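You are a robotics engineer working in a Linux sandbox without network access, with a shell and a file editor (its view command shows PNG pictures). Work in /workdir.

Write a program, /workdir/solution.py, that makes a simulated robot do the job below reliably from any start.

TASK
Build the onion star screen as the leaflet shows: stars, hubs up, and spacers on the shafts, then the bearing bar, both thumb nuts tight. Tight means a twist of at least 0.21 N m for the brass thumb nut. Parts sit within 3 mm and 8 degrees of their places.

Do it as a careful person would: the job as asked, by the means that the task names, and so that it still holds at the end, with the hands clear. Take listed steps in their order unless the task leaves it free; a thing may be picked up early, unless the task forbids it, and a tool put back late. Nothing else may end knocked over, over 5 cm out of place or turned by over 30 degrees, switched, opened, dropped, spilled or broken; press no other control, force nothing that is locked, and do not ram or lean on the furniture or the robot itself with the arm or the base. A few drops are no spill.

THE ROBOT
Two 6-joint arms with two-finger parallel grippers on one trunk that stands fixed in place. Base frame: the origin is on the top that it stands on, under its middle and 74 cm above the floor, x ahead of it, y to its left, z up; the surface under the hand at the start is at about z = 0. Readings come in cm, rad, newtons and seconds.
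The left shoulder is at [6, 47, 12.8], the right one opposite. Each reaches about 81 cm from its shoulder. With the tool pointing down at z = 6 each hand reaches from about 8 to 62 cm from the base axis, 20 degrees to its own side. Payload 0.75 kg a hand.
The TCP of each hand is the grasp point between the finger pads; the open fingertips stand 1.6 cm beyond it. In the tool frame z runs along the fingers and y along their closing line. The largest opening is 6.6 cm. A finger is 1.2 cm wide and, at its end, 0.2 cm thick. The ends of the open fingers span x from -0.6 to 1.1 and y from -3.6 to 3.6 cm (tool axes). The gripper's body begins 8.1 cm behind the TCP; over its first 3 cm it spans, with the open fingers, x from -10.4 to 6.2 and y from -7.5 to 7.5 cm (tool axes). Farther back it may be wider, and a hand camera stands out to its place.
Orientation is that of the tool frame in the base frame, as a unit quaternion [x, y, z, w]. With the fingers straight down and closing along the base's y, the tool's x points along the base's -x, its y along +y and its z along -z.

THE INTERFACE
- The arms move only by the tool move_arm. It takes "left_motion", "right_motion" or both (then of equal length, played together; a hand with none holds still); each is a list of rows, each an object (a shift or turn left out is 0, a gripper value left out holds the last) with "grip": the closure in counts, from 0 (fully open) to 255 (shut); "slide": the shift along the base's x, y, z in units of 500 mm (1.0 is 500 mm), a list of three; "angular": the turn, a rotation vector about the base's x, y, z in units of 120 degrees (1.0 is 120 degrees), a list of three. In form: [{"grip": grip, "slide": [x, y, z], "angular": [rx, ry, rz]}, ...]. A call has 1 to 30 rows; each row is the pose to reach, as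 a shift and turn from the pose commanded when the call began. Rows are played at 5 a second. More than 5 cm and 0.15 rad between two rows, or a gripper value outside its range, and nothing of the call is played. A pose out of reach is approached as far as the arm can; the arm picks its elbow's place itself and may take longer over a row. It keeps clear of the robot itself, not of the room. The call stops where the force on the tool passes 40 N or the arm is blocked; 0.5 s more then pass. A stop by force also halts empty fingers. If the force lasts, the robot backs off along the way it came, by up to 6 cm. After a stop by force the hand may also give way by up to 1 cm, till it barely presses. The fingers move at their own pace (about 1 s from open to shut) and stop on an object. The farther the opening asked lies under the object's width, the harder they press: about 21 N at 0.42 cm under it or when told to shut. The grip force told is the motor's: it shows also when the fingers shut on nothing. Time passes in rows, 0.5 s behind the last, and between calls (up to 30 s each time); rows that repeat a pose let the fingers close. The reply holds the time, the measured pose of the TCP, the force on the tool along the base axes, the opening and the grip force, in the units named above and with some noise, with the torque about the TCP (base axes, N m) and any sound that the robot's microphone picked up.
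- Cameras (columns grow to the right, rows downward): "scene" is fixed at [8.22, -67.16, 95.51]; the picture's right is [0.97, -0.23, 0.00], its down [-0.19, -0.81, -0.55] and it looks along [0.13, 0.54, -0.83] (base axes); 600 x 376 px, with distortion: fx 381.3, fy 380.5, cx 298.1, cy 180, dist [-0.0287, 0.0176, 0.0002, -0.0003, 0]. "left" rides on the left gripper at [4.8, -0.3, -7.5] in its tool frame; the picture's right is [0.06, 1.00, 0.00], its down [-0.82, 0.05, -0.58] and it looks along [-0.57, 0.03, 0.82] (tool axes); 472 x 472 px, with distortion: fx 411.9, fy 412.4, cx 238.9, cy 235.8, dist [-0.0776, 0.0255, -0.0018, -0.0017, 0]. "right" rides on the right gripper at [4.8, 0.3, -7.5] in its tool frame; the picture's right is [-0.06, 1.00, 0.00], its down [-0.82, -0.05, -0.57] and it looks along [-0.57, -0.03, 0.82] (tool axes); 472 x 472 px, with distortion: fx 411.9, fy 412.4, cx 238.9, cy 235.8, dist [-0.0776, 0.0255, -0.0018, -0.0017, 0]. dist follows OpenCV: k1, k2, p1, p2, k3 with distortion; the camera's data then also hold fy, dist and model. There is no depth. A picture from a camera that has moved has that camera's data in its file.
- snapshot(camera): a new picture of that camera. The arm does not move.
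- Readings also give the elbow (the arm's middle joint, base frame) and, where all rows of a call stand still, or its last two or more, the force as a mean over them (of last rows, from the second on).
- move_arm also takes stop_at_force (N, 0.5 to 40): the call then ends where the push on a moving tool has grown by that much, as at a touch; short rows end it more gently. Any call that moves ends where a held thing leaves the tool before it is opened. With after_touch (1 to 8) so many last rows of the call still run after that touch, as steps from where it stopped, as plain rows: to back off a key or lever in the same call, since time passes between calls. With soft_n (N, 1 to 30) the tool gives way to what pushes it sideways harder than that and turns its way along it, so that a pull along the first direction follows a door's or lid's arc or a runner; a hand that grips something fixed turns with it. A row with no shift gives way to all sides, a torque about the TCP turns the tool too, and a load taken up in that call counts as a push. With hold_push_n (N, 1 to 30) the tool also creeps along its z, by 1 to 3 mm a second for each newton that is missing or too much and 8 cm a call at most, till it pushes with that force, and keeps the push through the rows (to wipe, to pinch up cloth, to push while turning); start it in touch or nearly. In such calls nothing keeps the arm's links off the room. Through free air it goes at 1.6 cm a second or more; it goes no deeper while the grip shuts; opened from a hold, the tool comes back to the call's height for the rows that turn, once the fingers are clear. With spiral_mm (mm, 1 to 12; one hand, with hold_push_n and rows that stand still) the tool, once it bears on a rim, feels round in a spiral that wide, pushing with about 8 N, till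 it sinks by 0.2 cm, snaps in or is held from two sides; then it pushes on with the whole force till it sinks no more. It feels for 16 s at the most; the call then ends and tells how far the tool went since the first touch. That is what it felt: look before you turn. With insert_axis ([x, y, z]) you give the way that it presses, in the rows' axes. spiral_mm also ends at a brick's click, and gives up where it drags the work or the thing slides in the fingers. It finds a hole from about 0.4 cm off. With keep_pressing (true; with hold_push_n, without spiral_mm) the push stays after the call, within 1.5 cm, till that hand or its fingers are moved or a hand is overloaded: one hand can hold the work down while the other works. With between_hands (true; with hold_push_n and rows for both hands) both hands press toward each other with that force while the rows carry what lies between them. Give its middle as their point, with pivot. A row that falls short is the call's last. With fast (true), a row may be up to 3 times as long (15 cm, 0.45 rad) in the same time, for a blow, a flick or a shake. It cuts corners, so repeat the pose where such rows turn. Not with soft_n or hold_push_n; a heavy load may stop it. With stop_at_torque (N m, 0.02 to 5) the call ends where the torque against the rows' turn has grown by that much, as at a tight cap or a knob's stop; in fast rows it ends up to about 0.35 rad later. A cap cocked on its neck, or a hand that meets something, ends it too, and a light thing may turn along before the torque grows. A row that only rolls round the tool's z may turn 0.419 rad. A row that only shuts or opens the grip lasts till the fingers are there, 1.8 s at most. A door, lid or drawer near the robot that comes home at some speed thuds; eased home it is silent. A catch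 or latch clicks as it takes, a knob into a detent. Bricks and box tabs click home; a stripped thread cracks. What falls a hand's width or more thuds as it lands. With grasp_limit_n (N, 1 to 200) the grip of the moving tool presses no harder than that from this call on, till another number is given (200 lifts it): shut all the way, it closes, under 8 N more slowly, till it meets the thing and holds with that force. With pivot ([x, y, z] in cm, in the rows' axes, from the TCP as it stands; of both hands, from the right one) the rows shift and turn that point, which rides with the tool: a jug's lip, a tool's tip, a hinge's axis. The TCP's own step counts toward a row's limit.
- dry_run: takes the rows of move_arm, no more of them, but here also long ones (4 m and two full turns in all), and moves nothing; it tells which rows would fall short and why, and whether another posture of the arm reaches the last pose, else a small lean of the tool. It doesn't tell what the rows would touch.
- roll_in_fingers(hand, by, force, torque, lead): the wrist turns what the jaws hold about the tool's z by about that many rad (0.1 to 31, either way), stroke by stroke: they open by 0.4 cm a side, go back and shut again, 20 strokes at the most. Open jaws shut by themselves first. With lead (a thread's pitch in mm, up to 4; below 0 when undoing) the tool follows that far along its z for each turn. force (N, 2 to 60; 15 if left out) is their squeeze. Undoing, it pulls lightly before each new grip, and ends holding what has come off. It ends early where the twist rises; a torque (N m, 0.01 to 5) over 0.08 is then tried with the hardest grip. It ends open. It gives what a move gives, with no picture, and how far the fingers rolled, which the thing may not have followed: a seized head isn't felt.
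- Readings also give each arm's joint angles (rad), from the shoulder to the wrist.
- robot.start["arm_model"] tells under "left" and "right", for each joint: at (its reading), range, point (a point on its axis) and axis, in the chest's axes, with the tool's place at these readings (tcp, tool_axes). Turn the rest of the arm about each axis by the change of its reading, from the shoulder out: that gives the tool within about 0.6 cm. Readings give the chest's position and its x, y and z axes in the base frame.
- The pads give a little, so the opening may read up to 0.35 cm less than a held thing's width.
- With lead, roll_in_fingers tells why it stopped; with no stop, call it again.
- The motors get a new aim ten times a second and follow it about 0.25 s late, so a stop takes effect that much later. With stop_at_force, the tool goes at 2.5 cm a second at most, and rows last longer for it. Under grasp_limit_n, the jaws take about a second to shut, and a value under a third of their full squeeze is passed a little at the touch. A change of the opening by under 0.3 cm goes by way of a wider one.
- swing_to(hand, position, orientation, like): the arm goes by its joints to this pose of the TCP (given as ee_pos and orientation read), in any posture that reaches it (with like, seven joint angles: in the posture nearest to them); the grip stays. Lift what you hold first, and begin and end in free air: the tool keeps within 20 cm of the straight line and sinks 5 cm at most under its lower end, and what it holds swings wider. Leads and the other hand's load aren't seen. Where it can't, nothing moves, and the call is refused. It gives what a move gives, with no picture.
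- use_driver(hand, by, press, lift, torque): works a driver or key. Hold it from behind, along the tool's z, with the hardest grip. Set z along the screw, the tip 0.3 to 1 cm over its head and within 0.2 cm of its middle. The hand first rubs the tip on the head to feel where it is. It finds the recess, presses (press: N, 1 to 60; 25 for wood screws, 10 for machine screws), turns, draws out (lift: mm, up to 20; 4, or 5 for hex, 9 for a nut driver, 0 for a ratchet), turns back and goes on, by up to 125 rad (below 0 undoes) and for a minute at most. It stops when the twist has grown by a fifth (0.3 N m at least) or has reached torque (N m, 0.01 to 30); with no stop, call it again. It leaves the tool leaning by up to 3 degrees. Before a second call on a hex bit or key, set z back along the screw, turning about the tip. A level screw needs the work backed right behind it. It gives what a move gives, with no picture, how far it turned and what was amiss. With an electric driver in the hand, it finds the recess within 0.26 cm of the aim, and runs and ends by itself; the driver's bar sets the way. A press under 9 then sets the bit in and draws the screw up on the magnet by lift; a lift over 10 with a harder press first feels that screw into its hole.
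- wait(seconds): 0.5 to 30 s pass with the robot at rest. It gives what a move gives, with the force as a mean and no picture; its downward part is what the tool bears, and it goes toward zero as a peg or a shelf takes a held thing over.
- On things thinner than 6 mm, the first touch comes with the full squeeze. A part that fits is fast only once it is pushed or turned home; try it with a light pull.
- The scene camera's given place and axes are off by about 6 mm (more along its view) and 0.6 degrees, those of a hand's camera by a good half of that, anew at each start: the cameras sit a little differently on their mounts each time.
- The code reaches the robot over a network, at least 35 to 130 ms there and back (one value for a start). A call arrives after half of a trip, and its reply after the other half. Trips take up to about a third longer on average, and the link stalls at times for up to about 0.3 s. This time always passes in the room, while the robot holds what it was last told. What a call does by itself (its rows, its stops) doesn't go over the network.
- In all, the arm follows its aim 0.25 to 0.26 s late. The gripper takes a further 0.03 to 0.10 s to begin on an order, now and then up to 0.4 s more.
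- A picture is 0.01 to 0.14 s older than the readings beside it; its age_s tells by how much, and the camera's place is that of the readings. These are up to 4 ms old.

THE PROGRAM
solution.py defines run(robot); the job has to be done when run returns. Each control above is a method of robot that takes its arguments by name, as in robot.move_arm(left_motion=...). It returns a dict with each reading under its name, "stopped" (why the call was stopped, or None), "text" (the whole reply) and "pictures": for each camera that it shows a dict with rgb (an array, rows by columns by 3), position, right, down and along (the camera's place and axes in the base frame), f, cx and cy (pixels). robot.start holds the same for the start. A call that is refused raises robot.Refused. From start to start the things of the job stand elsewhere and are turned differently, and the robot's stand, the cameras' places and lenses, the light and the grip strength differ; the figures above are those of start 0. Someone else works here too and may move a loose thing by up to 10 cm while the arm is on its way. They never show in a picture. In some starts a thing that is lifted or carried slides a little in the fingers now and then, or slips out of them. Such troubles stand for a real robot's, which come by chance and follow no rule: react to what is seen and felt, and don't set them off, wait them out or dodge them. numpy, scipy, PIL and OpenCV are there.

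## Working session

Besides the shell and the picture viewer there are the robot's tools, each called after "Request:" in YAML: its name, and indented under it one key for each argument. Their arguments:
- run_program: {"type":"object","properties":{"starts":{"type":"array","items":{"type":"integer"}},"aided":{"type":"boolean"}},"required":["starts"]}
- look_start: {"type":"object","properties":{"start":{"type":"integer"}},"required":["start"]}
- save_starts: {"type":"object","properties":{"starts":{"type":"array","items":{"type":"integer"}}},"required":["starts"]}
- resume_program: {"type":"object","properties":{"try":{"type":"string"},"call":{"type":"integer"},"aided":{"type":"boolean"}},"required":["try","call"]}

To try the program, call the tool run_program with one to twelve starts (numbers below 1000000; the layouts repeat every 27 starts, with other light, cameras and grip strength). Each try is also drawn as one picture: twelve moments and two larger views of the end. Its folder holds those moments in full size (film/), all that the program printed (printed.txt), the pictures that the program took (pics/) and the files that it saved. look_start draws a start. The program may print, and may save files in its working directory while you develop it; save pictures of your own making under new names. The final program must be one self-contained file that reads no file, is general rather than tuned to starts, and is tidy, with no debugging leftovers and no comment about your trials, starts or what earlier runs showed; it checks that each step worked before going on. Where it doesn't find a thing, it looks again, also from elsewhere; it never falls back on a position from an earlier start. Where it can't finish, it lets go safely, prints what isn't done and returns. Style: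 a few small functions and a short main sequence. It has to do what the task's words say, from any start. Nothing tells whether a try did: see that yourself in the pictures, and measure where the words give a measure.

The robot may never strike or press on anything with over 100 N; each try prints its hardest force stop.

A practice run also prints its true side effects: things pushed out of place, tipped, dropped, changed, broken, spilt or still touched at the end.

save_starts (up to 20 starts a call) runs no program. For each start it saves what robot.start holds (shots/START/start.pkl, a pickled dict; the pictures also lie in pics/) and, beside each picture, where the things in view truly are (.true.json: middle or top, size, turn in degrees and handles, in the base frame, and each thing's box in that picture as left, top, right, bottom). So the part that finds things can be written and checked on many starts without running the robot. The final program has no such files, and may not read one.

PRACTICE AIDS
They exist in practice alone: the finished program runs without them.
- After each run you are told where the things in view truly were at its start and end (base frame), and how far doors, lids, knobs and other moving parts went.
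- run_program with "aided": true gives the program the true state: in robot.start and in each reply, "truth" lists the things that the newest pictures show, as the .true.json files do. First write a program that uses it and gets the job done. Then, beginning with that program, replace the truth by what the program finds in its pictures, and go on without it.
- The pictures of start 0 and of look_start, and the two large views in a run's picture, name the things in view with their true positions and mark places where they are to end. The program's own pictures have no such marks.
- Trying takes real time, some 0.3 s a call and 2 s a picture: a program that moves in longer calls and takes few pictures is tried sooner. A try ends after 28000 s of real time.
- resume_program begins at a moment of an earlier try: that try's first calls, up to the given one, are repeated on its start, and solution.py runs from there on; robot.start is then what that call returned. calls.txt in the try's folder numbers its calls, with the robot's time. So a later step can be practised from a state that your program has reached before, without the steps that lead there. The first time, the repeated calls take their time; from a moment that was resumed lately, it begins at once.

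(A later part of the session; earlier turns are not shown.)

```bash
cd /workdir && cat src/e_find.py src/f_cal.py src/g_world.py
```

```text
# ---------------------------------------------------------------- finding things by colour and shape

CELL = 0.2


def grid_of(radius):
    ticks = CELL * np.arange(-round(radius / CELL), round(radius / CELL) + 1)
    return np.stack(np.meshgrid(ticks, ticks, [0.0], indexing="ij"), -1)[:, :, 0]


def ramp(value, low, high):
    return np.clip((value - low) / (high - low), 0, 1)


def likeness(colours, name):
    """How much each pixel looks like the named stuff, from 0 to 1."""
    red, green, blue = np.moveaxis(np.log(colours + 0.03), -1, 0)
    warm, yellow = red - green, green - blue
    if name == "frame":
        return ramp(yellow, 0.08, 0.22) * ramp(abs(warm - 0.12), 0.3, 0.2)
    if name == "orange star":
        return ramp(warm, 0.3, 0.5)
    if name == "green star":
        return ramp(-warm, 0.2, 0.4)
    if name == "spacer":
        return ramp(colours.max(-1), 0.65, 0.48) * ramp(abs(warm) + abs(yellow), 0.45, 0.3)
    if name == "thumb nut":
        return ramp(yellow, 0.15, 0.35) * ramp(abs(warm - 0.2), 0.32, 0.22)
    return ramp(red - blue, 0.3, 0.6)


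def spots(view, name, stencil, around, radius, yaws):
    """Poses, best first, where the stuff fills a stencil's inside but not its surround; each with its score."""
    grid = grid_of(radius)
    pixels = view.project(grid, around)
    evidence = ((2 * likeness(view.colours(pixels), name) - 1) * view.shows(pixels)).astype(np.float32)
    scores = []
    for yaw in yaws:
        inside, surround = stencil(yaw)
        kernel = (inside / inside.sum() - surround / surround.sum()) / 2
        scores.append(cv2.filter2D(evidence, -1, kernel.astype(np.float32), borderType=cv2.BORDER_CONSTANT))
    best, turn = np.max(scores, 0), np.argmax(scores, 0)
    peaks = zip(*np.nonzero((best == ndimage.maximum_filter(best, 21)) & (best > 0.2)))
    return [(best[at], around @ shift(*grid[at]) @ turn_z(yaws[turn[at]])) for at in sorted(peaks, key=lambda at: -best[at])]


def frame_stencil(yaw):
    beyond = (abs(apply(turn_z(-yaw), grid_of(17))[..., :2]) - BASE_CORNERS[1]).max(-1)
    return beyond < 0, (beyond > 0) & (beyond < 2)


@cache
def star_stencil(yaw):
    distance = norm(grid_of(5), axis=-1)
    star = (distance < 1.5).astype(np.uint8)
    cv2.fillPoly(star, [((corners @ turn_z(-yaw)[:2, :2] + 5) / CELL)[:, ::-1].round().astype(np.int32)
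                        for corners in STAR_ARMS], 1)
    return star > 0, (star == 0) & (distance < 4.6)


def disc_stencil(yaw):
    distance = norm(grid_of(3), axis=-1)
    return distance < 1.45, (distance > 1.7) & (distance < 2.8)


def bushes_stencil(yaw):
    distance = np.min([norm(apply(turn_z(-yaw), grid_of(8)) - [0, y, 0], axis=-1) for y in SHAFTS], 0)
    return (distance > 0.5) & (distance < 0.9), (distance > 1.1) & (distance < 1.9)


@dataclass(eq=False)
class Kind:
    """A sort of part. It looks the same after a turn by its period; the fingertips hold it at one of its grip heights."""
    name: str
    outline: object
    holes: np.ndarray
    stencil: object
    period: float
    height: float
    width: float
    grip_heights: tuple

    def shape(self, eye):
        return np.vstack([self.outline(eye), self.holes])


ORANGE_STAR = Kind("orange star", partial(star_outline, ORANGE), BORE, star_stencil, 60 * DEG, HUB_HEIGHT, 3.0, (1.5,))
GREEN_STAR = Kind("green star", partial(star_outline, GREEN), BORE, star_stencil, 60 * DEG, HUB_HEIGHT, 3.0, (1.5,))
SPACER = Kind("spacer", spacer_outline, BORE, disc_stencil, 60 * DEG, HUB_HEIGHT, 3.0, (0.8, 1.5))
NUT = Kind("thumb nut", nut_outline, NUT_HOLE, disc_stencil, 20 * DEG, NUT_HEIGHT, 3.0, (0.6,))
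BAR = Kind("bearing bar", bar_outline, BAR_HOLES, bushes_stencil, 180 * DEG, BAR_HEIGHT, 4.0, (-0.2,))
KIT = {ORANGE_STAR: 6, GREEN_STAR: 2, SPACER: 7, NUT: 2, BAR: 1}


@dataclass(eq=False)
class Part:
    kind: Kind
    pose: np.ndarray
    support: float = 1.0

    def distance(self, pose):
        return norm((self.pose - pose)[:2, 3])


def fit_part(view, kind, guess, spread, turns=(0,)):
    """Fit the outline first, then the holes too, from each of the turns."""
    scale = view.picture["f"] / norm((view.camera - guess)[:3, 3])
    reaches = [max(2, round(scale * span)) for span in (1.3, 0.7, 0.35, 0.2, 0.1, 0.05)]
    rough = view.fit(kind.outline, guess, spread, reaches[:4]).pose
    fits = [view.fit(kind.shape, rough @ turn_z(turn), spread, reaches[3:]) for turn in turns]
    return max(fits, key=lambda fit: fit.support)


def find_standing(view, kind, around, radius):
    """The parts of a kind that stand upright in a square round a place."""
    foot, level = (REST_HEIGHT, BAR_HEIGHT) if kind is BAR else (0.0, 1.0)
    yaws = [0.0] if kind.stencil is disc_stencil else np.arange(0, kind.period, 5 * DEG)
    turns = np.arange(0, kind.period, 15 * DEG) if kind is SPACER else (0,)
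    spread = [1, 1, 0.2, 0.004, 0.004, 0.002 if kind is NUT else 0.3]
    parts = []
    for score, spot in spots(view, kind.name, kind.stencil, shift(*around[:2, 3], foot + level), radius, yaws):
        if score > 0.4:
            fit = fit_part(view, kind, raised(spot, -level), spread, turns)
            DET.append((kind.name, score, fit.support, fit.pose))  # DEBUG
            parts += [Part(kind, fit.pose, fit.support * score)] * bool(fit.support > 0.65)
    return parts
DET = []  # DEBUG


def find_leaflet(views):
    """The pose at which the leaflet's white margin is brightest against what lies beside it."""
    edge = np.vstack([straight(a, b, 16) for a, b in zip(LEAFLET[:3], LEAFLET[1:4])])
    inward = 0.45 * np.cross([-0.866, 0, 0.5], edge[:, 3:6])
    places = np.array(list(itertools.product(np.arange(44, 64, 0.4), np.arange(-14, 14, 0.4), [0])))
    yaws = np.arange(-3, 4) * DEG
    scores = np.zeros((len(yaws), len(places)))
    for (row, yaw), view in itertools.product(enumerate(yaws), views):
        inner, outer = (view.project(places[:, None] + apply(turn_z(yaw), edge[:, :3] + k * inward)) for k in (1, -1))
        rise = (view.colours(inner) - view.colours(outer)).mean(-1)
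        scores[row] += (rise.clip(-0.1, 0.25) * view.shows(inner) * view.shows(outer)).sum(1)
    row, place = np.unravel_index(scores.argmax(), scores.shape)
    return shift(*places[place]) @ turn_z(yaws[row])


# ---------------------------------------------------------------- calibration on the empty frame

CALIBRATION_EYES = [(26, 12, 34, 60), (22, 2, 32, 150), (16, 20, 32, 150), (37, 29, 27, 120),
                    (25, 36, 27, 0), (34, 10, 32, -30), (16, 14, 32, -30), (24, 18, 27, 60)]
ERROR_SPREAD = np.r_[[0.015, 0.01, 0.01, 0.05, 0.05, 0.05], [0.003] * 6, [0.4] * 3, [0.007] * 3]
MIDDLE = shift(31, 0, 0)


def sight_frame(view, known):
    if known is not None:
        return view.fit(frame_shape, known, [0.3] * 3 + [0.01] * 3, (4, 3, 2, 2))
    found = spots(view, "frame", frame_stencil, raised(MIDDLE, 1), 28, np.arange(-21, 22, 3) * DEG)
    guess = raised(found[0][1], -1) if found else MIDDLE
    return view.fit(base_shape, guess, [2] * 3 + [0.06] * 3, (24, 16, 10, 6, 4, 3))


def table_colour(views):
    """The table fills most of the pictures and is less yellow than the wood, the leaflet and the walls."""
    pixels = np.vstack([view.picture["rgb"][view.open > 0][::20] for view in views]) + 1.0
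    yellow = (pixels[:, 0] + pixels[:, 1]) / pixels[:, 2]
    return np.median(pixels[yellow <= np.percentile(yellow, 60)], 0)


def adjust(arms, frame, sightings):
    """The arms' errors and the frame's pose that explain best where the cameras saw the frame."""
    def misfit(values):
        for arm, errors in zip(arms, values[3:].reshape(2, -1)):
            arm.errors = errors * ERROR_SPREAD
        misses = [values[3:]]
        for arm, reading, seen, weight in sightings:
            miss = weight @ to_twist(inv(arm.pose(reading) @ arm.mount() @ seen) @ shift(*values[:2]) @ turn_z(values[2]))
            misses.append(miss / (1 + miss @ miss / 25) ** 0.3)
        return np.concatenate(misses)

    start = np.r_[frame[:2, 3], yaw_of(frame), np.ravel([arm.errors / ERROR_SPREAD for arm in arms])]
    values = least_squares(misfit, start, ftol=1e-4).x
    return shift(*values[:2]) @ turn_z(values[2]), norm(misfit(values)[36:].reshape(-1, 6), axis=1)


def calibrate(arms, shots):
    """Set the arms' errors from pairs of arm and view. Gives the frame's pose, or None if too few views agree."""
    for arm in arms:
        arm.white = table_colour([view for owner, view in shots if owner is arm])
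    frame = None
    for _ in range(3):
        sightings = []
        for arm, shot in shots:
            view = arm.view(shot.picture, shot.reading, shot.width)
            fit = sight_frame(view, frame)
            if fit.support > 0.55:
                doubt = inv(fit.information + 1e-3 * np.eye(6)) + np.diag(np.square([0.02, 0.02, 0.03] + [0.001] * 3))
                sightings.append((arm, view.reading, inv(view.camera) @ fit.pose, inv(np.linalg.cholesky(doubt))))
            SUP.append([fit.support] * 2)  # DEBUG
        frame, misses = adjust(arms, MIDDLE if frame is None else frame, sightings)
    print('cal', frame[:2, 3].round(2), round(yaw_of(frame) / DEG, 2), 'misses', np.sort(misses)[[len(misses) // 2, -3, -2, -1]].round(1), len(misses))  # DEBUG
    agreeing = [sighting[0] for sighting, miss in zip(sightings, misses) if miss < 6]
    return frame if all(agreeing.count(arm) >= 6 for arm in arms) else None
SUP = []  # DEBUG


# ---------------------------------------------------------------- what stands where

MAP_CORNER = np.array([-20.0, -70.0, 0.0])
MAP = MAP_CORNER + CELL * np.stack(np.mgrid[:500, :700, :1], -1)[:, :, 0]
WALL_X, WALL_Y = 74.0, 58.5
MARGINS = (2.0, 1.0, 0.4)


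class Bench:
    """The frame, the leaflet, the loose parts and the parts that are already fitted."""

    def __init__(self, arms, frame, leaflet):
        self.arms, self.frame, self.leaflet = arms, frame, leaflet
        self.loose, self.fitted = [], []
        self.fixed = np.where((MAP[..., 0] > WALL_X) | (abs(MAP[..., 1]) > WALL_Y), 99.0, 0.0)
        x, y, _ = np.moveaxis(apply(inv(leaflet), MAP), -1, 0)
        self.fixed += (x > 0) * (abs(y) < LEAFLET[0, 1]) * (0.4 + x * LEAFLET[0, 2] / LEAFLET[0, 0])
        raise_disc(self.fixed, np.eye(4), 5.0, 99)
        for arm in arms:
            raise_disc(self.fixed, shift(*arm.shoulder[:2]), 10.5, 2.0)
            raise_disc(self.fixed, shift(*arm.shoulder[:2]), 8.0, 17.0)
        raise_box(self.fixed, frame, BASE_CORNERS[1], 1.35)
        raise_box(self.fixed, frame, (1.3, 16.0), 0.8)
        for y in SHAFTS + POSTS:
            raise_disc(self.fixed, frame @ shift(y=y), 0.8, POST_TOP)
            raise_disc(self.fixed, frame @ shift(y=y), 0.5, SHAFT_TOP if y in SHAFTS else STUD_TOP)

    def relief(self, without=None, also=()):
        heights = self.fixed.copy()
        for part in self.loose + self.fitted + list(also):
            if part is without:
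                continue
            if part.kind is BAR:
                raise_box(heights, part.pose, (2.0, 13.5), BAR_HEIGHT)
            else:
                raise_disc(heights, part.pose, 1.5, part.kind.height)
            if part.kind.stencil is star_stencil:
                raise_disc(heights, part.pose, 4.1, 1.15)
        return Relief(heights)

    def screen(self, view):
        """Leave the leaflet and the fitted parts out of a view."""
        view.cover(LEAFLET, self.leaflet)
        return view

    def notice(self, part):
        """Take in a sighting of a loose part, unless it is on the frame or known better already."""
        if (abs((inv(self.frame) @ part.pose)[:2, 3]) < BASE_CORNERS[1]).all():
            return
        same = [other for other in self.loose if other.kind is part.kind and (part.kind is BAR or other.distance(part.pose) < 2.5)]
        self.loose = [other for other in self.loose if other not in same] + [max([part] + same, key=lambda p: p.support)]

    def search(self, view, kinds):
        middle = view.camera @ shift(z=-view.camera[2, 3] / view.camera[2, 2])
        for kind in kinds:
            for part in find_standing(self.screen(view), kind, middle, 26):
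                self.notice(part)


def near(pose, radius):
    low, high = (((pose[:2, 3] + k * radius - MAP_CORNER[:2]) / CELL).clip(0).astype(int) for k in (-1, 1))
    return np.s_[low[0]:high[0] + 2, low[1]:high[1] + 2]


def raise_disc(heights, pose, radius, top):
    area = near(pose, radius)
    inside = norm((MAP[area] - pose[:3, 3])[..., :2], axis=-1) < radius
    heights[area] = np.maximum(heights[area], inside * (pose[2, 3] + top))


def raise_box(heights, pose, half, top):
    area = near(pose, norm(half))
    inside = (abs(apply(turn_z(-yaw_of(pose)), MAP[area] - pose[:3, 3])[..., :2]) < half).all(-1)
    heights[area] = np.maximum(heights[area], inside * (pose[2, 3] + top))


class Relief:
    """The height of the obstacles over the table, with each of them widened by each of the margins."""

    def __init__(self, heights):
        self.widened = {margin: cv2.dilate(heights.astype(np.float32),
                                           (norm(grid_of(margin), axis=-1) < margin + 0.01).astype(np.uint8))
                        for margin in MARGINS}

    def overlap(self, body, pose, margin):
        """How far a body must be raised from the pose to be free; below 0, how far it can sink."""
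        points = apply(pose, body)
        cells = ((points - MAP_CORNER)[:, :2] / CELL).round().astype(int).clip(0, np.array(MAP.shape[:2]) - 1)
        return (self.widened[margin][cells[:, 0], cells[:, 1]] - points[:, 2]).max()

    def route(self, arm, pose, body):
        """Poses that lead the arm to the pose, over whatever stands in the way."""
        start, end = arm.goal, inverse(arm.shoulder, pose)
        sweep = norm(apply(pose, body) - apply(arm.pose(), body), axis=1).max() + 8 * abs(end - start)[5]
        legs = int(sweep / 4) + 2
        share = np.linspace(0, 1, 6 * legs + 1)[:, None]
        for margin, tuck in itertools.product(MARGINS, (0, 0.25, 0.5, -0.3)):
            joints = start + share * (end - start) + tuck * np.sin(np.pi * share) * [0, -0.7, 1, 0, -0.5, 0]
            poses = [forward(arm.shoulder, q) for q in joints]
            lifts = [max(0.0, self.overlap(body, between, margin) + 0.6 * margin) for between in poses]
            lifts = ndimage.maximum_filter1d(lifts, 13)[::6]
            lifts = np.minimum(np.maximum.accumulate(lifts), np.maximum.accumulate(lifts[::-1])[::-1])
            way = [raised(between, lift) for between, lift in zip(poses[::6], lifts)]
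            if lifts.max() < 20 and all(arm.reaches(between, -0.03) for between in way):
                return way + way[-1:] + [pose]
        return None
```

```bash
cd /workdir && cat src/h_plan.py src/i_work.py src/w_debug.py; cat dev.py sv.py ed.py t2.py
```

```text
# ---------------------------------------------------------------- choosing how to take a part

FINGERTIPS = shift(0.3, 0, 1.6)
HOVER = 2.5
ROOM_TO_GRASP, ROOM_TO_RELEASE = 1.2, 0.8


@dataclass
class Seat:
    """Where a part is to go, and how far above that it must be held to get there."""
    kind: Kind
    pose: np.ndarray
    entry: float
    on_frame: bool = True


@dataclass
class Plan:
    cost: float
    arm: Arm
    part: Part
    hold: np.ndarray
    seat: Seat


def hold_of(heading, tilt, height):
    """The tool's pose in the part's frame."""
    return shift(z=height + 0.6 * abs(np.sin(tilt))) @ pointing(heading, tilt) @ inv(FINGERTIPS)


def strain(arm, pose, rise):
    """A cost for working between a pose and one above it; infinite if the arm can't."""
    if not (arm.reaches(pose, 0.08) and arm.reaches(raised(pose, rise), 0.08)):
        return np.inf
    q = inverse(arm.shoulder, raised(pose, rise))
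    return 1.5 * q[3] ** 2 + 0.3 * q[5] ** 2 + 6 * max(0, 0.9 - q[2])


def crowding(relief, body, pose):
    return sum(cost for margin, cost in zip(MARGINS, (0.5, 2.0, np.inf)) if relief.overlap(body, pose, margin) > 0)


def placing(arm, relief, seat, hold):
    """The cheapest of the alike turns of a part on its seat: the cost and the part's pose."""
    body, options = hand_body(seat.kind.width + ROOM_TO_RELEASE), []
    for turn in np.arange(0, 2 * np.pi - 0.01, seat.kind.period):
        pose = seat.pose @ turn_z(turn)
        cost = strain(arm, pose @ hold, seat.entry + 1.6)
        if cost < np.inf and seat.on_frame and seat.kind.holes is BORE:
            fall = max(0.0, relief.overlap(body, pose @ hold, MARGINS[-1]) + 0.5)
            cost += 0.5 * fall if pose[2, 3] + fall < HEX_TOP - 1.2 else np.inf
        elif cost < np.inf:
            cost += crowding(relief, body, pose @ hold)
        options.append((cost, pose))
    return min(options, key=lambda option: option[0])


def plan_transfer(arm, relief, part, seat):
    """The best way for an arm to take a part and put it on a seat, or None."""
    kind, best = part.kind, None
    headings = (-90, 90) if kind is BAR else range(0, 360, 10)
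    tilts = (0,) if kind is NUT and seat.on_frame else (15, 20, 25, 8, 32, 0, 40, -10, 50, -20)
    for height, tilt in itertools.product(kind.grip_heights, tilts):
        basic = ((tilt - tilts[0]) / 15) ** 2 + 2 * (height - kind.grip_heights[0])
        for heading in headings if best is None or basic < best.cost else ():
            hold = hold_of(heading * DEG, tilt * DEG, height)
            cost, limit = basic + strain(arm, part.pose @ hold, HOVER + 2), best.cost if best else np.inf
            if cost < limit:
                cost += crowding(relief, hand_body(kind.width + ROOM_TO_GRASP), part.pose @ hold)
            if cost < limit:
                cost += placing(arm, relief, seat, hold)[0]
            if cost < limit:
                best = Plan(cost, arm, part, hold, seat)
    return best


def cheapest(plans):
    return min(filter(None, plans), key=lambda plan: plan.cost, default=None)


def free_places(bench, part):
    """Places on the table with room all round for a part, the roomiest first."""
    taken = bench.relief(part).widened[MARGINS[-1]] > 0
    room = ndimage.distance_transform_edt(~taken) * CELL - (4.2 if part.kind.stencil is star_stencil else 1.5)
    cells = sorted(zip(*np.nonzero(room[::10, ::10] > 1.2)), key=lambda cell: -room[::10, ::10][cell])
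    places = []
    for place in (MAP[::10, ::10][cell] for cell in cells):
        if 10 < place[0] < 48 and abs(place[1]) < 36 and all(norm(place - other) > 6 for other in places):
            places.append(place)
    return [shift(*place) for place in places]


def plan_by_way_of_table(bench, part, seat, later=()):
    """A plan that puts the part down at a place from which one of the arms can fit it well."""
    now, then, plans = bench.relief(part), bench.relief(part, later), []
    for place in free_places(bench, part):
        first = cheapest(plan_transfer(arm, now, part, Seat(part.kind, place, 1.5, False)) for arm in bench.arms)
        second = first and cheapest(plan_transfer(arm, then, Part(part.kind, place), seat) for arm in bench.arms)
        if second:
            first.cost += 2 * second.cost
            plans.append(first)
            if second.cost < 3.5:
                break
    return cheapest(plans)


def viewpoints(arm, relief, target, distance, heading):
    """Tool poses from which the camera sees the target, the best first."""
    options = []
    for pitch, turn in itertools.product((25, 10, 40, -10, 52, 62), (0, -25, 25, -50, 50, -90, 90)):
        bearing = heading + turn * DEG
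        eye = target + apply(turn_z(bearing) @ turn_y(-pitch * DEG), distance * UP)
        pose = aiming(eye, target, bearing)
        cost = strain(arm, pose, 0) + abs(pitch - 25) / 20 + abs(turn) / 60
        if cost < np.inf and relief.overlap(hand_body(WIDE_OPEN), pose, MARGINS[1]) < -1:
            hidden = relief.overlap(np.linspace(target, eye, 30)[3:], np.eye(4), MARGINS[1]) > 0
            options.append((cost + 4 * hidden, pose))
    return [pose for _, pose in sorted(options, key=lambda option: option[0])]


# ---------------------------------------------------------------- handling the parts

SURVEY = [((20, 14, 36), (14, 8), 80), ((20, 28, 36), (15, 26), 60), ((29, 30, 38), (33, 28), 40),
          ((36, 18, 34), (48, 8), 40), ((38, 25, 34), (56, 21), 15), ((44, 42, 34), (54, 43), 0), ((28, 45, 38), (30, 46), 0)]


def parking(arm):
    return shift(28, 42 * arm.sign, 24) @ pointing(0)


def survey(arms):
    """Calibrate both arms on the frame and find everything on the table."""
    for arm in arms:
        arm.move(parking(arm), opening=WIDE_OPEN)
    shots, overviews = [], []
    for arm in arms:
        looks = [(shots, eye[:3], (31, 2, 3), eye[3]) for eye in CALIBRATION_EYES]
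        for album, eye, target, heading in looks + [(overviews, eye, (*at, 0), heading) for eye, at, heading in SURVEY]:
            mirror = np.array([1, arm.sign, 1])
            arm.rebase()
            arm.move(aiming(mirror * eye, mirror * target, -arm.sign * heading * DEG))
            NOTE[0] = 'cal' if album is shots else 'sur'  # DEBUG
            album.append((arm, arm.look()))
        arm.move(parking(arm))
    frame = calibrate(arms, shots)
    if frame is None:
        raise Trouble("the frame wasn't found")
    views = [arm.view(view.picture, view.reading, view.width) for arm, view in overviews + shots]
    bench = Bench(arms, frame, find_leaflet([view for view in views[:len(overviews)] if 33 < view.camera[0, 3] < 41]))
    for view in views:
        if view.camera[2, 2] < -0.75:
            bench.search(view, KIT)
    for part in bench.loose:
        if part.kind is BAR:
            for end in (-8.8, 8.8):
                raise_box(bench.fixed, part.pose @ shift(y=end), (3.2, 0.8), 0)
    dbg('leaflet', brief(bench.leaflet), 'found', [sum(p.kind is k for p in bench.loose) for k in KIT])  # DEBUG
    return bench


def load_of(kind, hold):
    """Points on the hand and on the part in it, in the tool frame."""
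    x, y = (2.0, 13.5) if kind is BAR else (4.2, 4.2) if kind.stencil is star_stencil else (1.5, 1.5)
    points = block((-x, x), (-y, y), (0, 0), 0.5)
    return np.vstack([hand_body(kind.width), apply(inv(hold), points[norm(points, axis=1) < y + 0.2])])


def travel(arm, relief, goals, body, **options):
    """Go to the first of the goals that can be got to."""
    arm.rebase()
    way = next(filter(None, (relief.route(arm, goal, body) for goal in goals)), None)
    if way is None:
        raise Trouble("no free way for the arm")
    if not arm.move(*way, **options):
        raise Trouble("the arm was stopped on its way")


def take_turn(bench, arm):
    """Get the other arm out of the way."""
    for other in bench.arms:
        if other is not arm and norm((other.pose() - parking(other))[:3, 3]) > 4:
            travel(other, bench.relief(), [parking(other)], hand_body(WIDE_OPEN), opening=WIDE_OPEN)


def inspect(bench, arm, part, heading):
    """Look at a loose part from close by, and correct its pose."""
    relief = bench.relief()
    goals = [pose for distance in ((24, 30) if part.kind is BAR else (17, 23, 30))
             for pose in viewpoints(arm, relief, part.pose[:3, 3] + part.kind.height * UP, distance, heading)[:4]]
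    travel(arm, relief, goals, hand_body(WIDE_OPEN), opening=WIDE_OPEN)
    view = bench.screen(arm.look())
    found = find_standing(view, part.kind, part.pose, 14)
    found = [other for other in found if other.distance(part.pose) < 2.5]
    if not found:
        bench.loose.remove(part)
        raise Trouble(f"the {part.kind.name} isn't where it was")
    SHOW(part.kind, found[0].pose)  # DEBUG
    dbg('inspect', brief(found[0].pose), 'moved', (found[0].pose - part.pose)[:3, 3], found[0].support)  # DEBUG
    part.pose = found[0].pose


def measure_hold(arm, kind, hold):
    """How the part really sits in the fingers."""
    view = arm.look()
    tool = arm.pose(view.reading)
    fit = fit_part(view, kind, tool @ inv(hold), [0.3] * 3 + [0.05, 0.05, 0.002 if kind is NUT else 0.1])
    SHOW(kind, fit.pose)  # DEBUG
    dbg('hold', brief(turn_z(-yaw_of(hold)) @ hold @ inv(tool) @ fit.pose @ turn_z(yaw_of(hold))), 'sup', fit.support, 'w', arm.width)  # DEBUG
    if fit.support < 0.55 or abs(arm.width - kind.width + 0.15) > 0.4:
        raise Trouble(f"the {kind.name} isn't in the fingers as it should be")
    return inv(fit.pose) @ tool


def pick(bench, plan):
    """Take the part of a plan off the table. Gives the tool's pose in the part's frame."""
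    arm, part, kind = plan.arm, plan.part, plan.part.kind
    take_turn(bench, arm)
    inspect(bench, arm, part, yaw_of(part.pose @ plan.hold))
    relief = bench.relief(part)
    plan = plan_transfer(arm, relief, part, plan.seat)
    if plan is None:
        raise Trouble(f"the {kind.name} can't be taken as planned")
    dbg('plan', arm.side, plan.cost, 'heading', yaw_of(part.pose @ plan.hold) / DEG, 'tilt', 180 - lean_of(plan.hold) / DEG)  # DEBUG
    opening = kind.width + ROOM_TO_GRASP
    arm.grip(opening)
    travel(arm, bench.relief(), [raised(part.pose @ plan.hold, HOVER + 0.6)], hand_body(opening))
    arm.settle(raised(part.pose @ plan.hold, HOVER - 0.6), 0.2)
    fit = fit_part(arm.look(), kind, part.pose, [0.3] * 3 + [0.004, 0.004, 0.002 if kind is NUT else 0.05])
    SHOW(kind, fit.pose)  # DEBUG
    dbg('pre', brief(inv(part.pose) @ fit.pose), fit.support)  # DEBUG
    if fit.support < 0.6:
        raise Trouble(f"the {kind.name} has moved")
    grasp = fit.pose @ plan.hold
    arm.rebase()
    arm.move(raised(grasp, 1.2), grasp, stride=0.7)
    dbg('down', (arm.pose() - grasp)[:3, 3], arm.force)  # DEBUG
    arm.grip(0)
    hold = inv(fit.pose) @ arm.pose()
    arm.move(raised(grasp, HOVER + 0.5), stride=1.0)
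    bench.loose.remove(part)
    return measure_hold(arm, kind, hold)


def bring(bench, arm, seat, hold):
    """Carry the part to just above its seat. Gives the part's pose on the seat, and the hold as it is then."""
    relief = bench.relief()
    cost, pose = placing(arm, relief, seat, hold)
    if cost == np.inf:
        raise Trouble(f"the {seat.kind.name} sits too askew in the fingers")
    travel(arm, relief, [raised(pose @ hold, seat.entry + 1.2)], load_of(seat.kind, hold))
    return pose, measure_hold(arm, seat.kind, hold)


def let_go(arm, kind, rise):
    arm.grip(kind.width + ROOM_TO_RELEASE)
    arm.move(raised(forward(arm.shoulder, arm.goal), rise), stride=2.0)


def set_down(bench, arm, seat, pose, hold):
    arm.settle(raised(pose @ hold, 1.0), 0.2)
    arm.move(raised(pose @ hold, -0.1), stride=0.5)
    let_go(arm, seat.kind, HOVER + 0.5)
    bench.loose.append(Part(seat.kind, pose, 0.0))


def slide_on(bench, arm, seat, pose, hold):
    """Lower a star or spacer over its shaft as far as the hand can follow it."""
    def at(height, turn=0.0):
        return raised(pose, height - pose[2, 3]) @ turn_z(turn) @ hold

    def sink(height, *turns):
        arm.move(*[at(height, turn * DEG) for turn in turns or (0,)], stride=0.5)
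        dbg('sink', height, brief(inv(raised(pose, height - pose[2, 3])) @ arm.pose() @ inv(hold)), arm.force)  # DEBUG
        return (arm.pose() - at(height))[2, 3] < 0.7

    arm.settle(at(SHAFT_TOP + 0.4), 0.1, [inv(hold)[:3, 3]])
    if not (sink(SHAFT_TOP - 1.1) and (sink(HEX_TOP - 0.9) or sink(HEX_TOP - 0.9, 5, 10, 0, -5, -10, 0))):
        arm.look()  # DEBUG
        raise Trouble(f"the {seat.kind.name} didn't go over the shaft")
    fall = max(0.0, bench.relief().overlap(hand_body(seat.kind.width + ROOM_TO_RELEASE), pose @ hold, MARGINS[-1]) + 0.5)
    dbg('fall', fall, 'heading', yaw_of(pose @ hold) / DEG)  # DEBUG
    lowest = pose[2, 3] + fall
    for height in np.linspace(HEX_TOP - 0.9, lowest, int((HEX_TOP - lowest) / 2) + 2)[1:]:
        if not sink(height):
            break
    arm.look()  # DEBUG
    let_go(arm, seat.kind, STUD_TOP + 0.5 - height)
    bench.fitted.append(Part(seat.kind, pose))
    travel(arm, bench.relief(), viewpoints(arm, bench.relief(), pose[:3, 3] + 2 * UP, 30 - pose[2, 3], -arm.sign * 35 * DEG), hand_body(WIDE_OPEN), opening=WIDE_OPEN)
    fit = fit_part(arm.look(), seat.kind, pose, [0.1, 0.1, 0.5, 0.01, 0.01, 0.1])
    SHOW(seat.kind, fit.pose)  # DEBUG
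    dbg('seated', brief(inv(pose) @ fit.pose), fit.support)  # DEBUG


def choose(bench, seat):
    """A plan for the seat. Parts close to the frame go first, and each side's parts go to that side."""
    def rank(part):
        x, y, _ = (inv(bench.frame) @ part.pose)[:3, 3]
        side = np.sign(round((inv(bench.frame) @ seat.pose)[1, 3]))
        return (-side * y if side else abs(y)) - 100 * (part.kind is SPACER and np.hypot(x, max(0, abs(y) - 7)) < 10)

    parts = sorted((part for part in bench.loose if part.kind is seat.kind), key=rank)
    for part in parts:
        relief = bench.relief(part)
        plan = cheapest(plan_transfer(arm, relief, part, seat) for arm in bench.arms)
        if plan and plan.cost < 8:
            return plan
    return next(filter(None, (plan_by_way_of_table(bench, part, seat) for part in parts)), None)


def fit_one(bench, seat):
    for _ in range(3):
        plan = choose(bench, seat)
        print('==', seat.kind.name, brief(inv(bench.frame) @ seat.pose)[1:3], 'from', plan.part.pose[:2, 3].round(1), '' if plan.seat.on_frame else 'VIA %s' % plan.seat.pose[:2, 3], 't', plan.arm.reply['time'])  # DEBUG
        NOTE[0] = seat.kind.name  # DEBUG
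        hold = pick(bench, plan)
        pose, hold = bring(bench, plan.arm, plan.seat, hold)
        if plan.seat is seat:
            return slide_on(bench, plan.arm, seat, pose, hold)
        set_down(bench, plan.arm, plan.seat, pose, hold)


def seats_of(frame):
    seats = []
    for layer in range(5):
        z = COLLAR_TOP + layer * HUB_HEIGHT
        row = ((SPACER, 0), (SPACER, 2), (GREEN_STAR, 1)) if layer % 2 else ((SPACER, 1), (ORANGE_STAR, 0), (ORANGE_STAR, 2))
        seats += [Seat(kind, frame @ shift(0, SHAFTS[shaft], z), SHAFT_TOP - z) for kind, shaft in row]
    return seats


def work(robot):
    bench = survey([Arm(robot, "left"), Arm(robot, "right")])
    for seat in seats_of(bench.frame):
        fit_one(bench, seat)
    take_turn(bench, None)
def SHOW(kind, pose):  # DEBUG
    LOG[-1].setdefault('show', []).append((kind.name, pose))  # DEBUG
def run(robot):  # DEBUG
    import traceback  # DEBUG
    try:  # DEBUG
        work(robot)  # DEBUG
    except Exception:  # DEBUG
        print(traceback.format_exc())  # DEBUG
    for l in LOG: l['picture'] = {k: v for k, v in l['picture'].items() if k != 'rgb'} | {'png': cv2.imencode('.png', l['picture']['rgb'])[1]}  # DEBUG
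    pickle.dump((robot.start, LOG), open('log.pkl', 'wb'))  # DEBUG
import pickle,sys,glob,json,time,os
for _f in sorted(glob.glob('/workdir/src/[a-w]_*.py')): exec(compile(open(_f).read(),_f,'exec'))
from scipy.optimize import least_squares
np.set_printoptions(precision=3,suppress=True,linewidth=180)
SH={'left':np.array([6,47,12.8]),'right':np.array([6,-47,12.8])}
MOUNT0={'left':from_twist([4.766,-0.3368,-7.4207,-0.4899,-0.4615,1.4601]),'right':from_twist([4.767,0.3308,-7.6369,-0.4693,-0.4979,1.5748])}
OFF={'left':np.array([.023,-.004,-.001,-.048,.023,-.055]),'right':np.array([-.025,-.007,.012,.068,-.007,-.057])}
DM={'left':[.082,.008,.196,.003,-.005,-.004],'right':[-.198,-.44,.28,-.002,0,.001]}
def camT(c):
    M=shift(*c['position']);M[:3,:3]=Rotation.from_matrix(np.c_[c['right'],c['down'],c['along']]).as_matrix();return M
def truecam(c,s): return forward(SH[s],inverse(SH[s],camT(c)@inv(MOUNT0[s]))+OFF[s])@MOUNT0[s]@from_twist(DM[s])
def grid(ims,cols):
    ims=list(ims)
    while len(ims)%cols: ims.append(np.zeros_like(ims[0]))
    return np.vstack([np.hstack(ims[i:i+cols]) for i in range(0,len(ims),cols)])
def overlay(v,items,sc=1,crop=None,text='',gain=1):
    im=cv2.resize((v.picture['rgb']*float(gain)).clip(0,255).astype(np.uint8),None,fx=sc,fy=sc,interpolation=cv2.INTER_CUBIC if sc>=1 else cv2.INTER_AREA)
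    cs,_=cv2.findContours(cv2.resize(v.open,None,fx=sc,fy=sc),cv2.RETR_LIST,cv2.CHAIN_APPROX_SIMPLE);cv2.drawContours(im,cs,-1,(0,0,255),1)
    for k,(shape,pose) in enumerate(items):
        for u in v.project(shape((inv(pose)@v.camera)[:3,3])[:,:3],pose):
            if (abs(u)<2000).all(): cv2.circle(im,tuple(np.round(((u+.5)*sc-.5)*8).astype(int)),5,[(255,0,255),(0,255,255),(255,255,0)][k%3],-1,cv2.LINE_AA,3)
    if crop:
        u=(v.project(np.array([0,0,1.]),items[0][1])-crop/2).clip(0,472-crop).astype(int)*sc;u=u.astype(int);n=int(crop*sc);im=im[u[1]:u[1]+n,u[0]:u[0]+n]
    im=im[::-1,::-1,::-1].copy();cv2.putText(im,text,(3,14),0,.45,(0,255,255),1);return im
class RB: pass
def load(d):
    RB.start,L=pickle.load(open(d+'/log.pkl','rb'))[:2];A={s:Arm(RB,s) for s in SH};F,C=pickle.load(open(d+'/cal.pkl','rb'))
    for s,a in A.items(): a.errors,a.white=C[s]
    V=[]
    for l in L: v=A[l['side']].view(l['picture'],l['reading'],l['width']);v.l=l;V.append(v)
    return F,A,V
def truth(k):
    th={}
    for f in glob.glob(f'/workdir/shots/{k%27}/pics/*.true.json'):
        for t in json.load(open(f))['things']: th[tuple(t['centre'])]=t
    return list(th.values())
KINDS={k.name:k for k in KIT}
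def views(d):
    if not os.path.isdir(d): d='/workdir/runs/%03d_start%s'%(int(d.split('_')[0]),d.split('_')[1])
    RB.start,L=pickle.load(open(d+'/log.pkl','rb'))[:2];A={s:Arm(RB,s) for s in SH}
    class VV:
        log=L;arms=A
        def __len__(s): return len(L)
        def __getitem__(s,i):
            l=L[i];a=A[l['side']];a.errors,a.white=[(m['errors'],m['white']) for m in L if m['side']==l['side']][-1];a.given_mount=l['given'];p=dict(l['picture'])
            if 'rgb' not in p: p['rgb']=cv2.imdecode(p['png'],1)
            v=a.view(p,l['reading'],l['width']);v.l=l;v.arm=a;v.tool=a.pose(v.reading);return v
    return VV()
# sv.py cols scale run_start n n n-m [run_start n ...]   (n as printed in [n])
from dev import *
ims=[]
for a in sys.argv[3:]:
    if '_' in a: V=views(a);name=a;continue
    r=list(map(int,a.split('-')))
    for n in range(r[0],min(r[-1],len(V))+1):
        v=V[n-1];ims.append(overlay(v,[(KINDS[k].shape,p) for k,p in v.l.get('show',[])],float(sys.argv[2]),text='%s %d %s %s'%(name,n,v.l['side'],v.l['tag'])))
cv2.imwrite('view/a.png',grid(ims,int(sys.argv[1])))
def rep(f,*pairs):
    f='/workdir/src/'+f if '/' not in f else f;s=open(f).read()
    for a,b in zip(pairs[::2],pairs[1::2]):
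        assert s.count(a)==1,(f,s.count(a),a);s=s.replace(a,b)
    open(f,'w').write(s)
from dev import *
for k in map(int,sys.argv[1:]):
    F,A,V=load(f'runs/008_start{k}');t=time.time()
    b=Bench(list(A.values()),F,find_leaflet([V[i] for i in(11,12,27,28)]));print(k,brief(b.leaflet),time.time()-t)
    for v in V:
        if v.camera[2,2]<-.75: b.search(v,KIT)
    print([sum(p.kind is k for p in b.loose) for k in KIT],time.time()-t)
    for s in seats_of(F):
        while 1:
            t=time.time();p=choose(b,s)
            if not p: print('NONE');break
            c,pose=placing(p.arm,b.relief(p.part),p.seat,p.hold);b.loose.remove(p.part)
            print(s.kind.name,p.part.pose[:2,3].round(),p.arm.side,'c %.1f h %.0f t %.0f H %.0f fall %.1f %.1fs'%(p.cost,yaw_of(p.part.pose@p.hold)/DEG,180-lean_of(p.hold)/DEG,yaw_of(pose@p.hold)/DEG,b.relief().overlap(hand_body(3.8),pose@p.hold,.4)+.5,time.time()-t),'' if p.seat is s else pose[:2,3])
            (b.fitted if p.seat is s else b.loose).append(Part(s.kind,pose))
            if p.seat is s: break
```

```bash
cd /workdir; ls runs; cat runs/011*/printed.txt | tail -80
```

```text
003_start0
004_start0
005_start0
006_start0
007_start0
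008_start0
008_start1
008_start12
008_start2
008_start24
008_start26
008_start4
008_start5
009_start0
010_start0
011_start0
cal [32.32 -5.92] 0.38 misses [2.  3.7 3.7 4.2] 16
  [30] leaflet [54.4, -5.6, 0.0, 0.0, 0.0, -0.0] found [6, 2, 7, 2, 1]
== spacer [0.   1.81] from [22.9 -5.8]  t 99.2
  [31] inspect [22.92, -5.82, -0.01, 0.0, 0.0, 57.3] moved [-0.02, 0.01, 0.17] 0.86
  [31] plan right 2.01 heading 57.34 tilt 15.0
  [31] settle 1 [[0.04, -0.03, 0.1]]
  [32] pre [0.01, -0.03, -0.01, -0.0, 0.0, 0.7] 0.97
  [32] down [-0.04, -0.16, 0.04] [0.8, 0.9, 4.2]
  [33] hold [-0.01, -0.1, 0.0, 0.0, -0.3, -0.4] sup 0.89 w 2.88
  [34] hold [0.0, -0.0, -0.01, 0.0, 0.2, 0.4] sup 0.94 w 2.88
  [34] settle 3 [[0.05, -0.06, 0.05]]
  [34] sink 13.1 [-0.01, -0.04, 0.32, 0.5, 0.0, -0.0] [0.9, 2.5, 3.7]
  [34] sink 11.37 [-0.05, 0.01, 0.52, 0.7, -0.3, 0.0] [1.7, 3.5, 4.7]
  [34] fall 3.34 heading 0.21
  [34] sink 9.81 [-0.06, 0.02, 0.58, 0.5, -0.2, 0.2] [1.7, 4.2, 3.6]
  [34] sink 8.26 [-0.05, 0.02, 0.51, 0.5, -0.1, 0.1] [0.8, 3.4, 3.9]
  [34] sink 6.7 [-0.07, 0.04, 0.59, 0.7, -0.1, 0.2] [0.9, 2.9, 3.9]
  [34] sink 5.15 [-0.07, 0.03, 0.62, 0.6, 0.1, 0.2] [1.2, 3.1, 3.2]
  [36] seated [-0.08, -0.05, -0.76, -0.0, -0.0, 0.5] 0.44
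== orange star [-5.9   1.81] from [ 46.9 -46.8]  t 164.6
  [37] inspect [46.83, -46.94, 0.19, -0.0, 0.1, 0.4] moved [-0.1, -0.13, 0.15] 0.75
  [37] plan right 1.58 heading 0.39 tilt 8.0
  [37] settle 1 [[0.0, 0.15, 0.04]]
  [38] pre [0.04, -0.02, -0.08, -0.1, 0.1, -0.2] 0.9
  [38] down [-0.07, -0.1, -0.02] [0.8, 0.1, 3.5]
  [39] hold [0.01, -0.09, -0.06, -0.3, -0.1, 0.0] sup 0.87 w 2.88
  [40] hold [-0.07, -0.0, -0.11, -0.2, 0.3, -9.8] sup 0.9 w 2.82
  [40] settle 6 [[-0.07, 0.04, 0.06]]
  [40] sink 13.1 [0.03, 0.12, 0.07, -0.1, 0.3, 0.1] [0.9, 1.4, 3.4]
  [40] sink 11.37 [-0.1, 0.03, 0.11, -0.1, 0.1, 0.0] [1.6, 2.4, 3.7]
  [40] fall 4.08 heading 70.74
  [40] sink 10.0 [-0.07, 0.02, 0.01, -0.1, 0.1, -0.1] [2.0, 1.8, 3.3]
  [40] sink 8.63 [-0.07, -0.02, 0.16, -0.3, -0.3, 0.0] [2.9, 3.1, 4.4]
  [40] sink 7.26 [-0.08, -0.01, 0.23, -0.3, -0.4, -0.1] [2.1, 3.1, 4.9]
  [40] sink 5.89 [-0.08, -0.0, 0.3, -0.0, -0.3, 0.1] [2.4, 2.3, 5.0]
  [42] seated [-0.15, 0.12, 0.05, 0.2, 0.0, -0.5] 0.75
== orange star [5.9  1.81] from [32.4 34.1]  t 52.7
  [43] inspect [32.34, 34.11, 0.24, 0.0, 0.0, 1.3] moved [-0.02, 0.02, -0.12] 0.78
  [43] plan left 1.99 heading 1.26 tilt 8.0
  [43] settle 1 [[-0.02, 0.09, -0.03]]
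  [44] pre [0.0, 0.0, 0.0, -0.0, 0.0, 0.0] 0.0
Traceback (most recent call last):
  File "solution.py", line 1120, in run
    work(robot)  # DEBUG
    ~~~~^^^^^^^
  File "solution.py", line 1113, in work
    fit_one(bench, seat)
    ~~~~~~~^^^^^^^^^^^^^
  File "solution.py", line 1094, in fit_one
    hold = pick(bench, plan)
  File "solution.py", line 1010, in pick
    raise Trouble(f"the {kind.name} has moved")
<run_path>.Trouble: the orange star has moved
```

```bash
cd /workdir && ls runs/011_start0 runs/011_start0/film && python sv.py 4 0.8 11_0 31-42
```

```text
runs/011_start0:
calls.txt
film
film.png
log.pkl
pics
printed.txt
solution.py

runs/011_start0/film:
00_0s.png
01_14s.png
02_35s.png
03_48s.png
04_63s.png
05_84s.png
06_97s.png
07_143s.png
08_159s.png
09_179s.png
10_212s.png
11_224s.png
```

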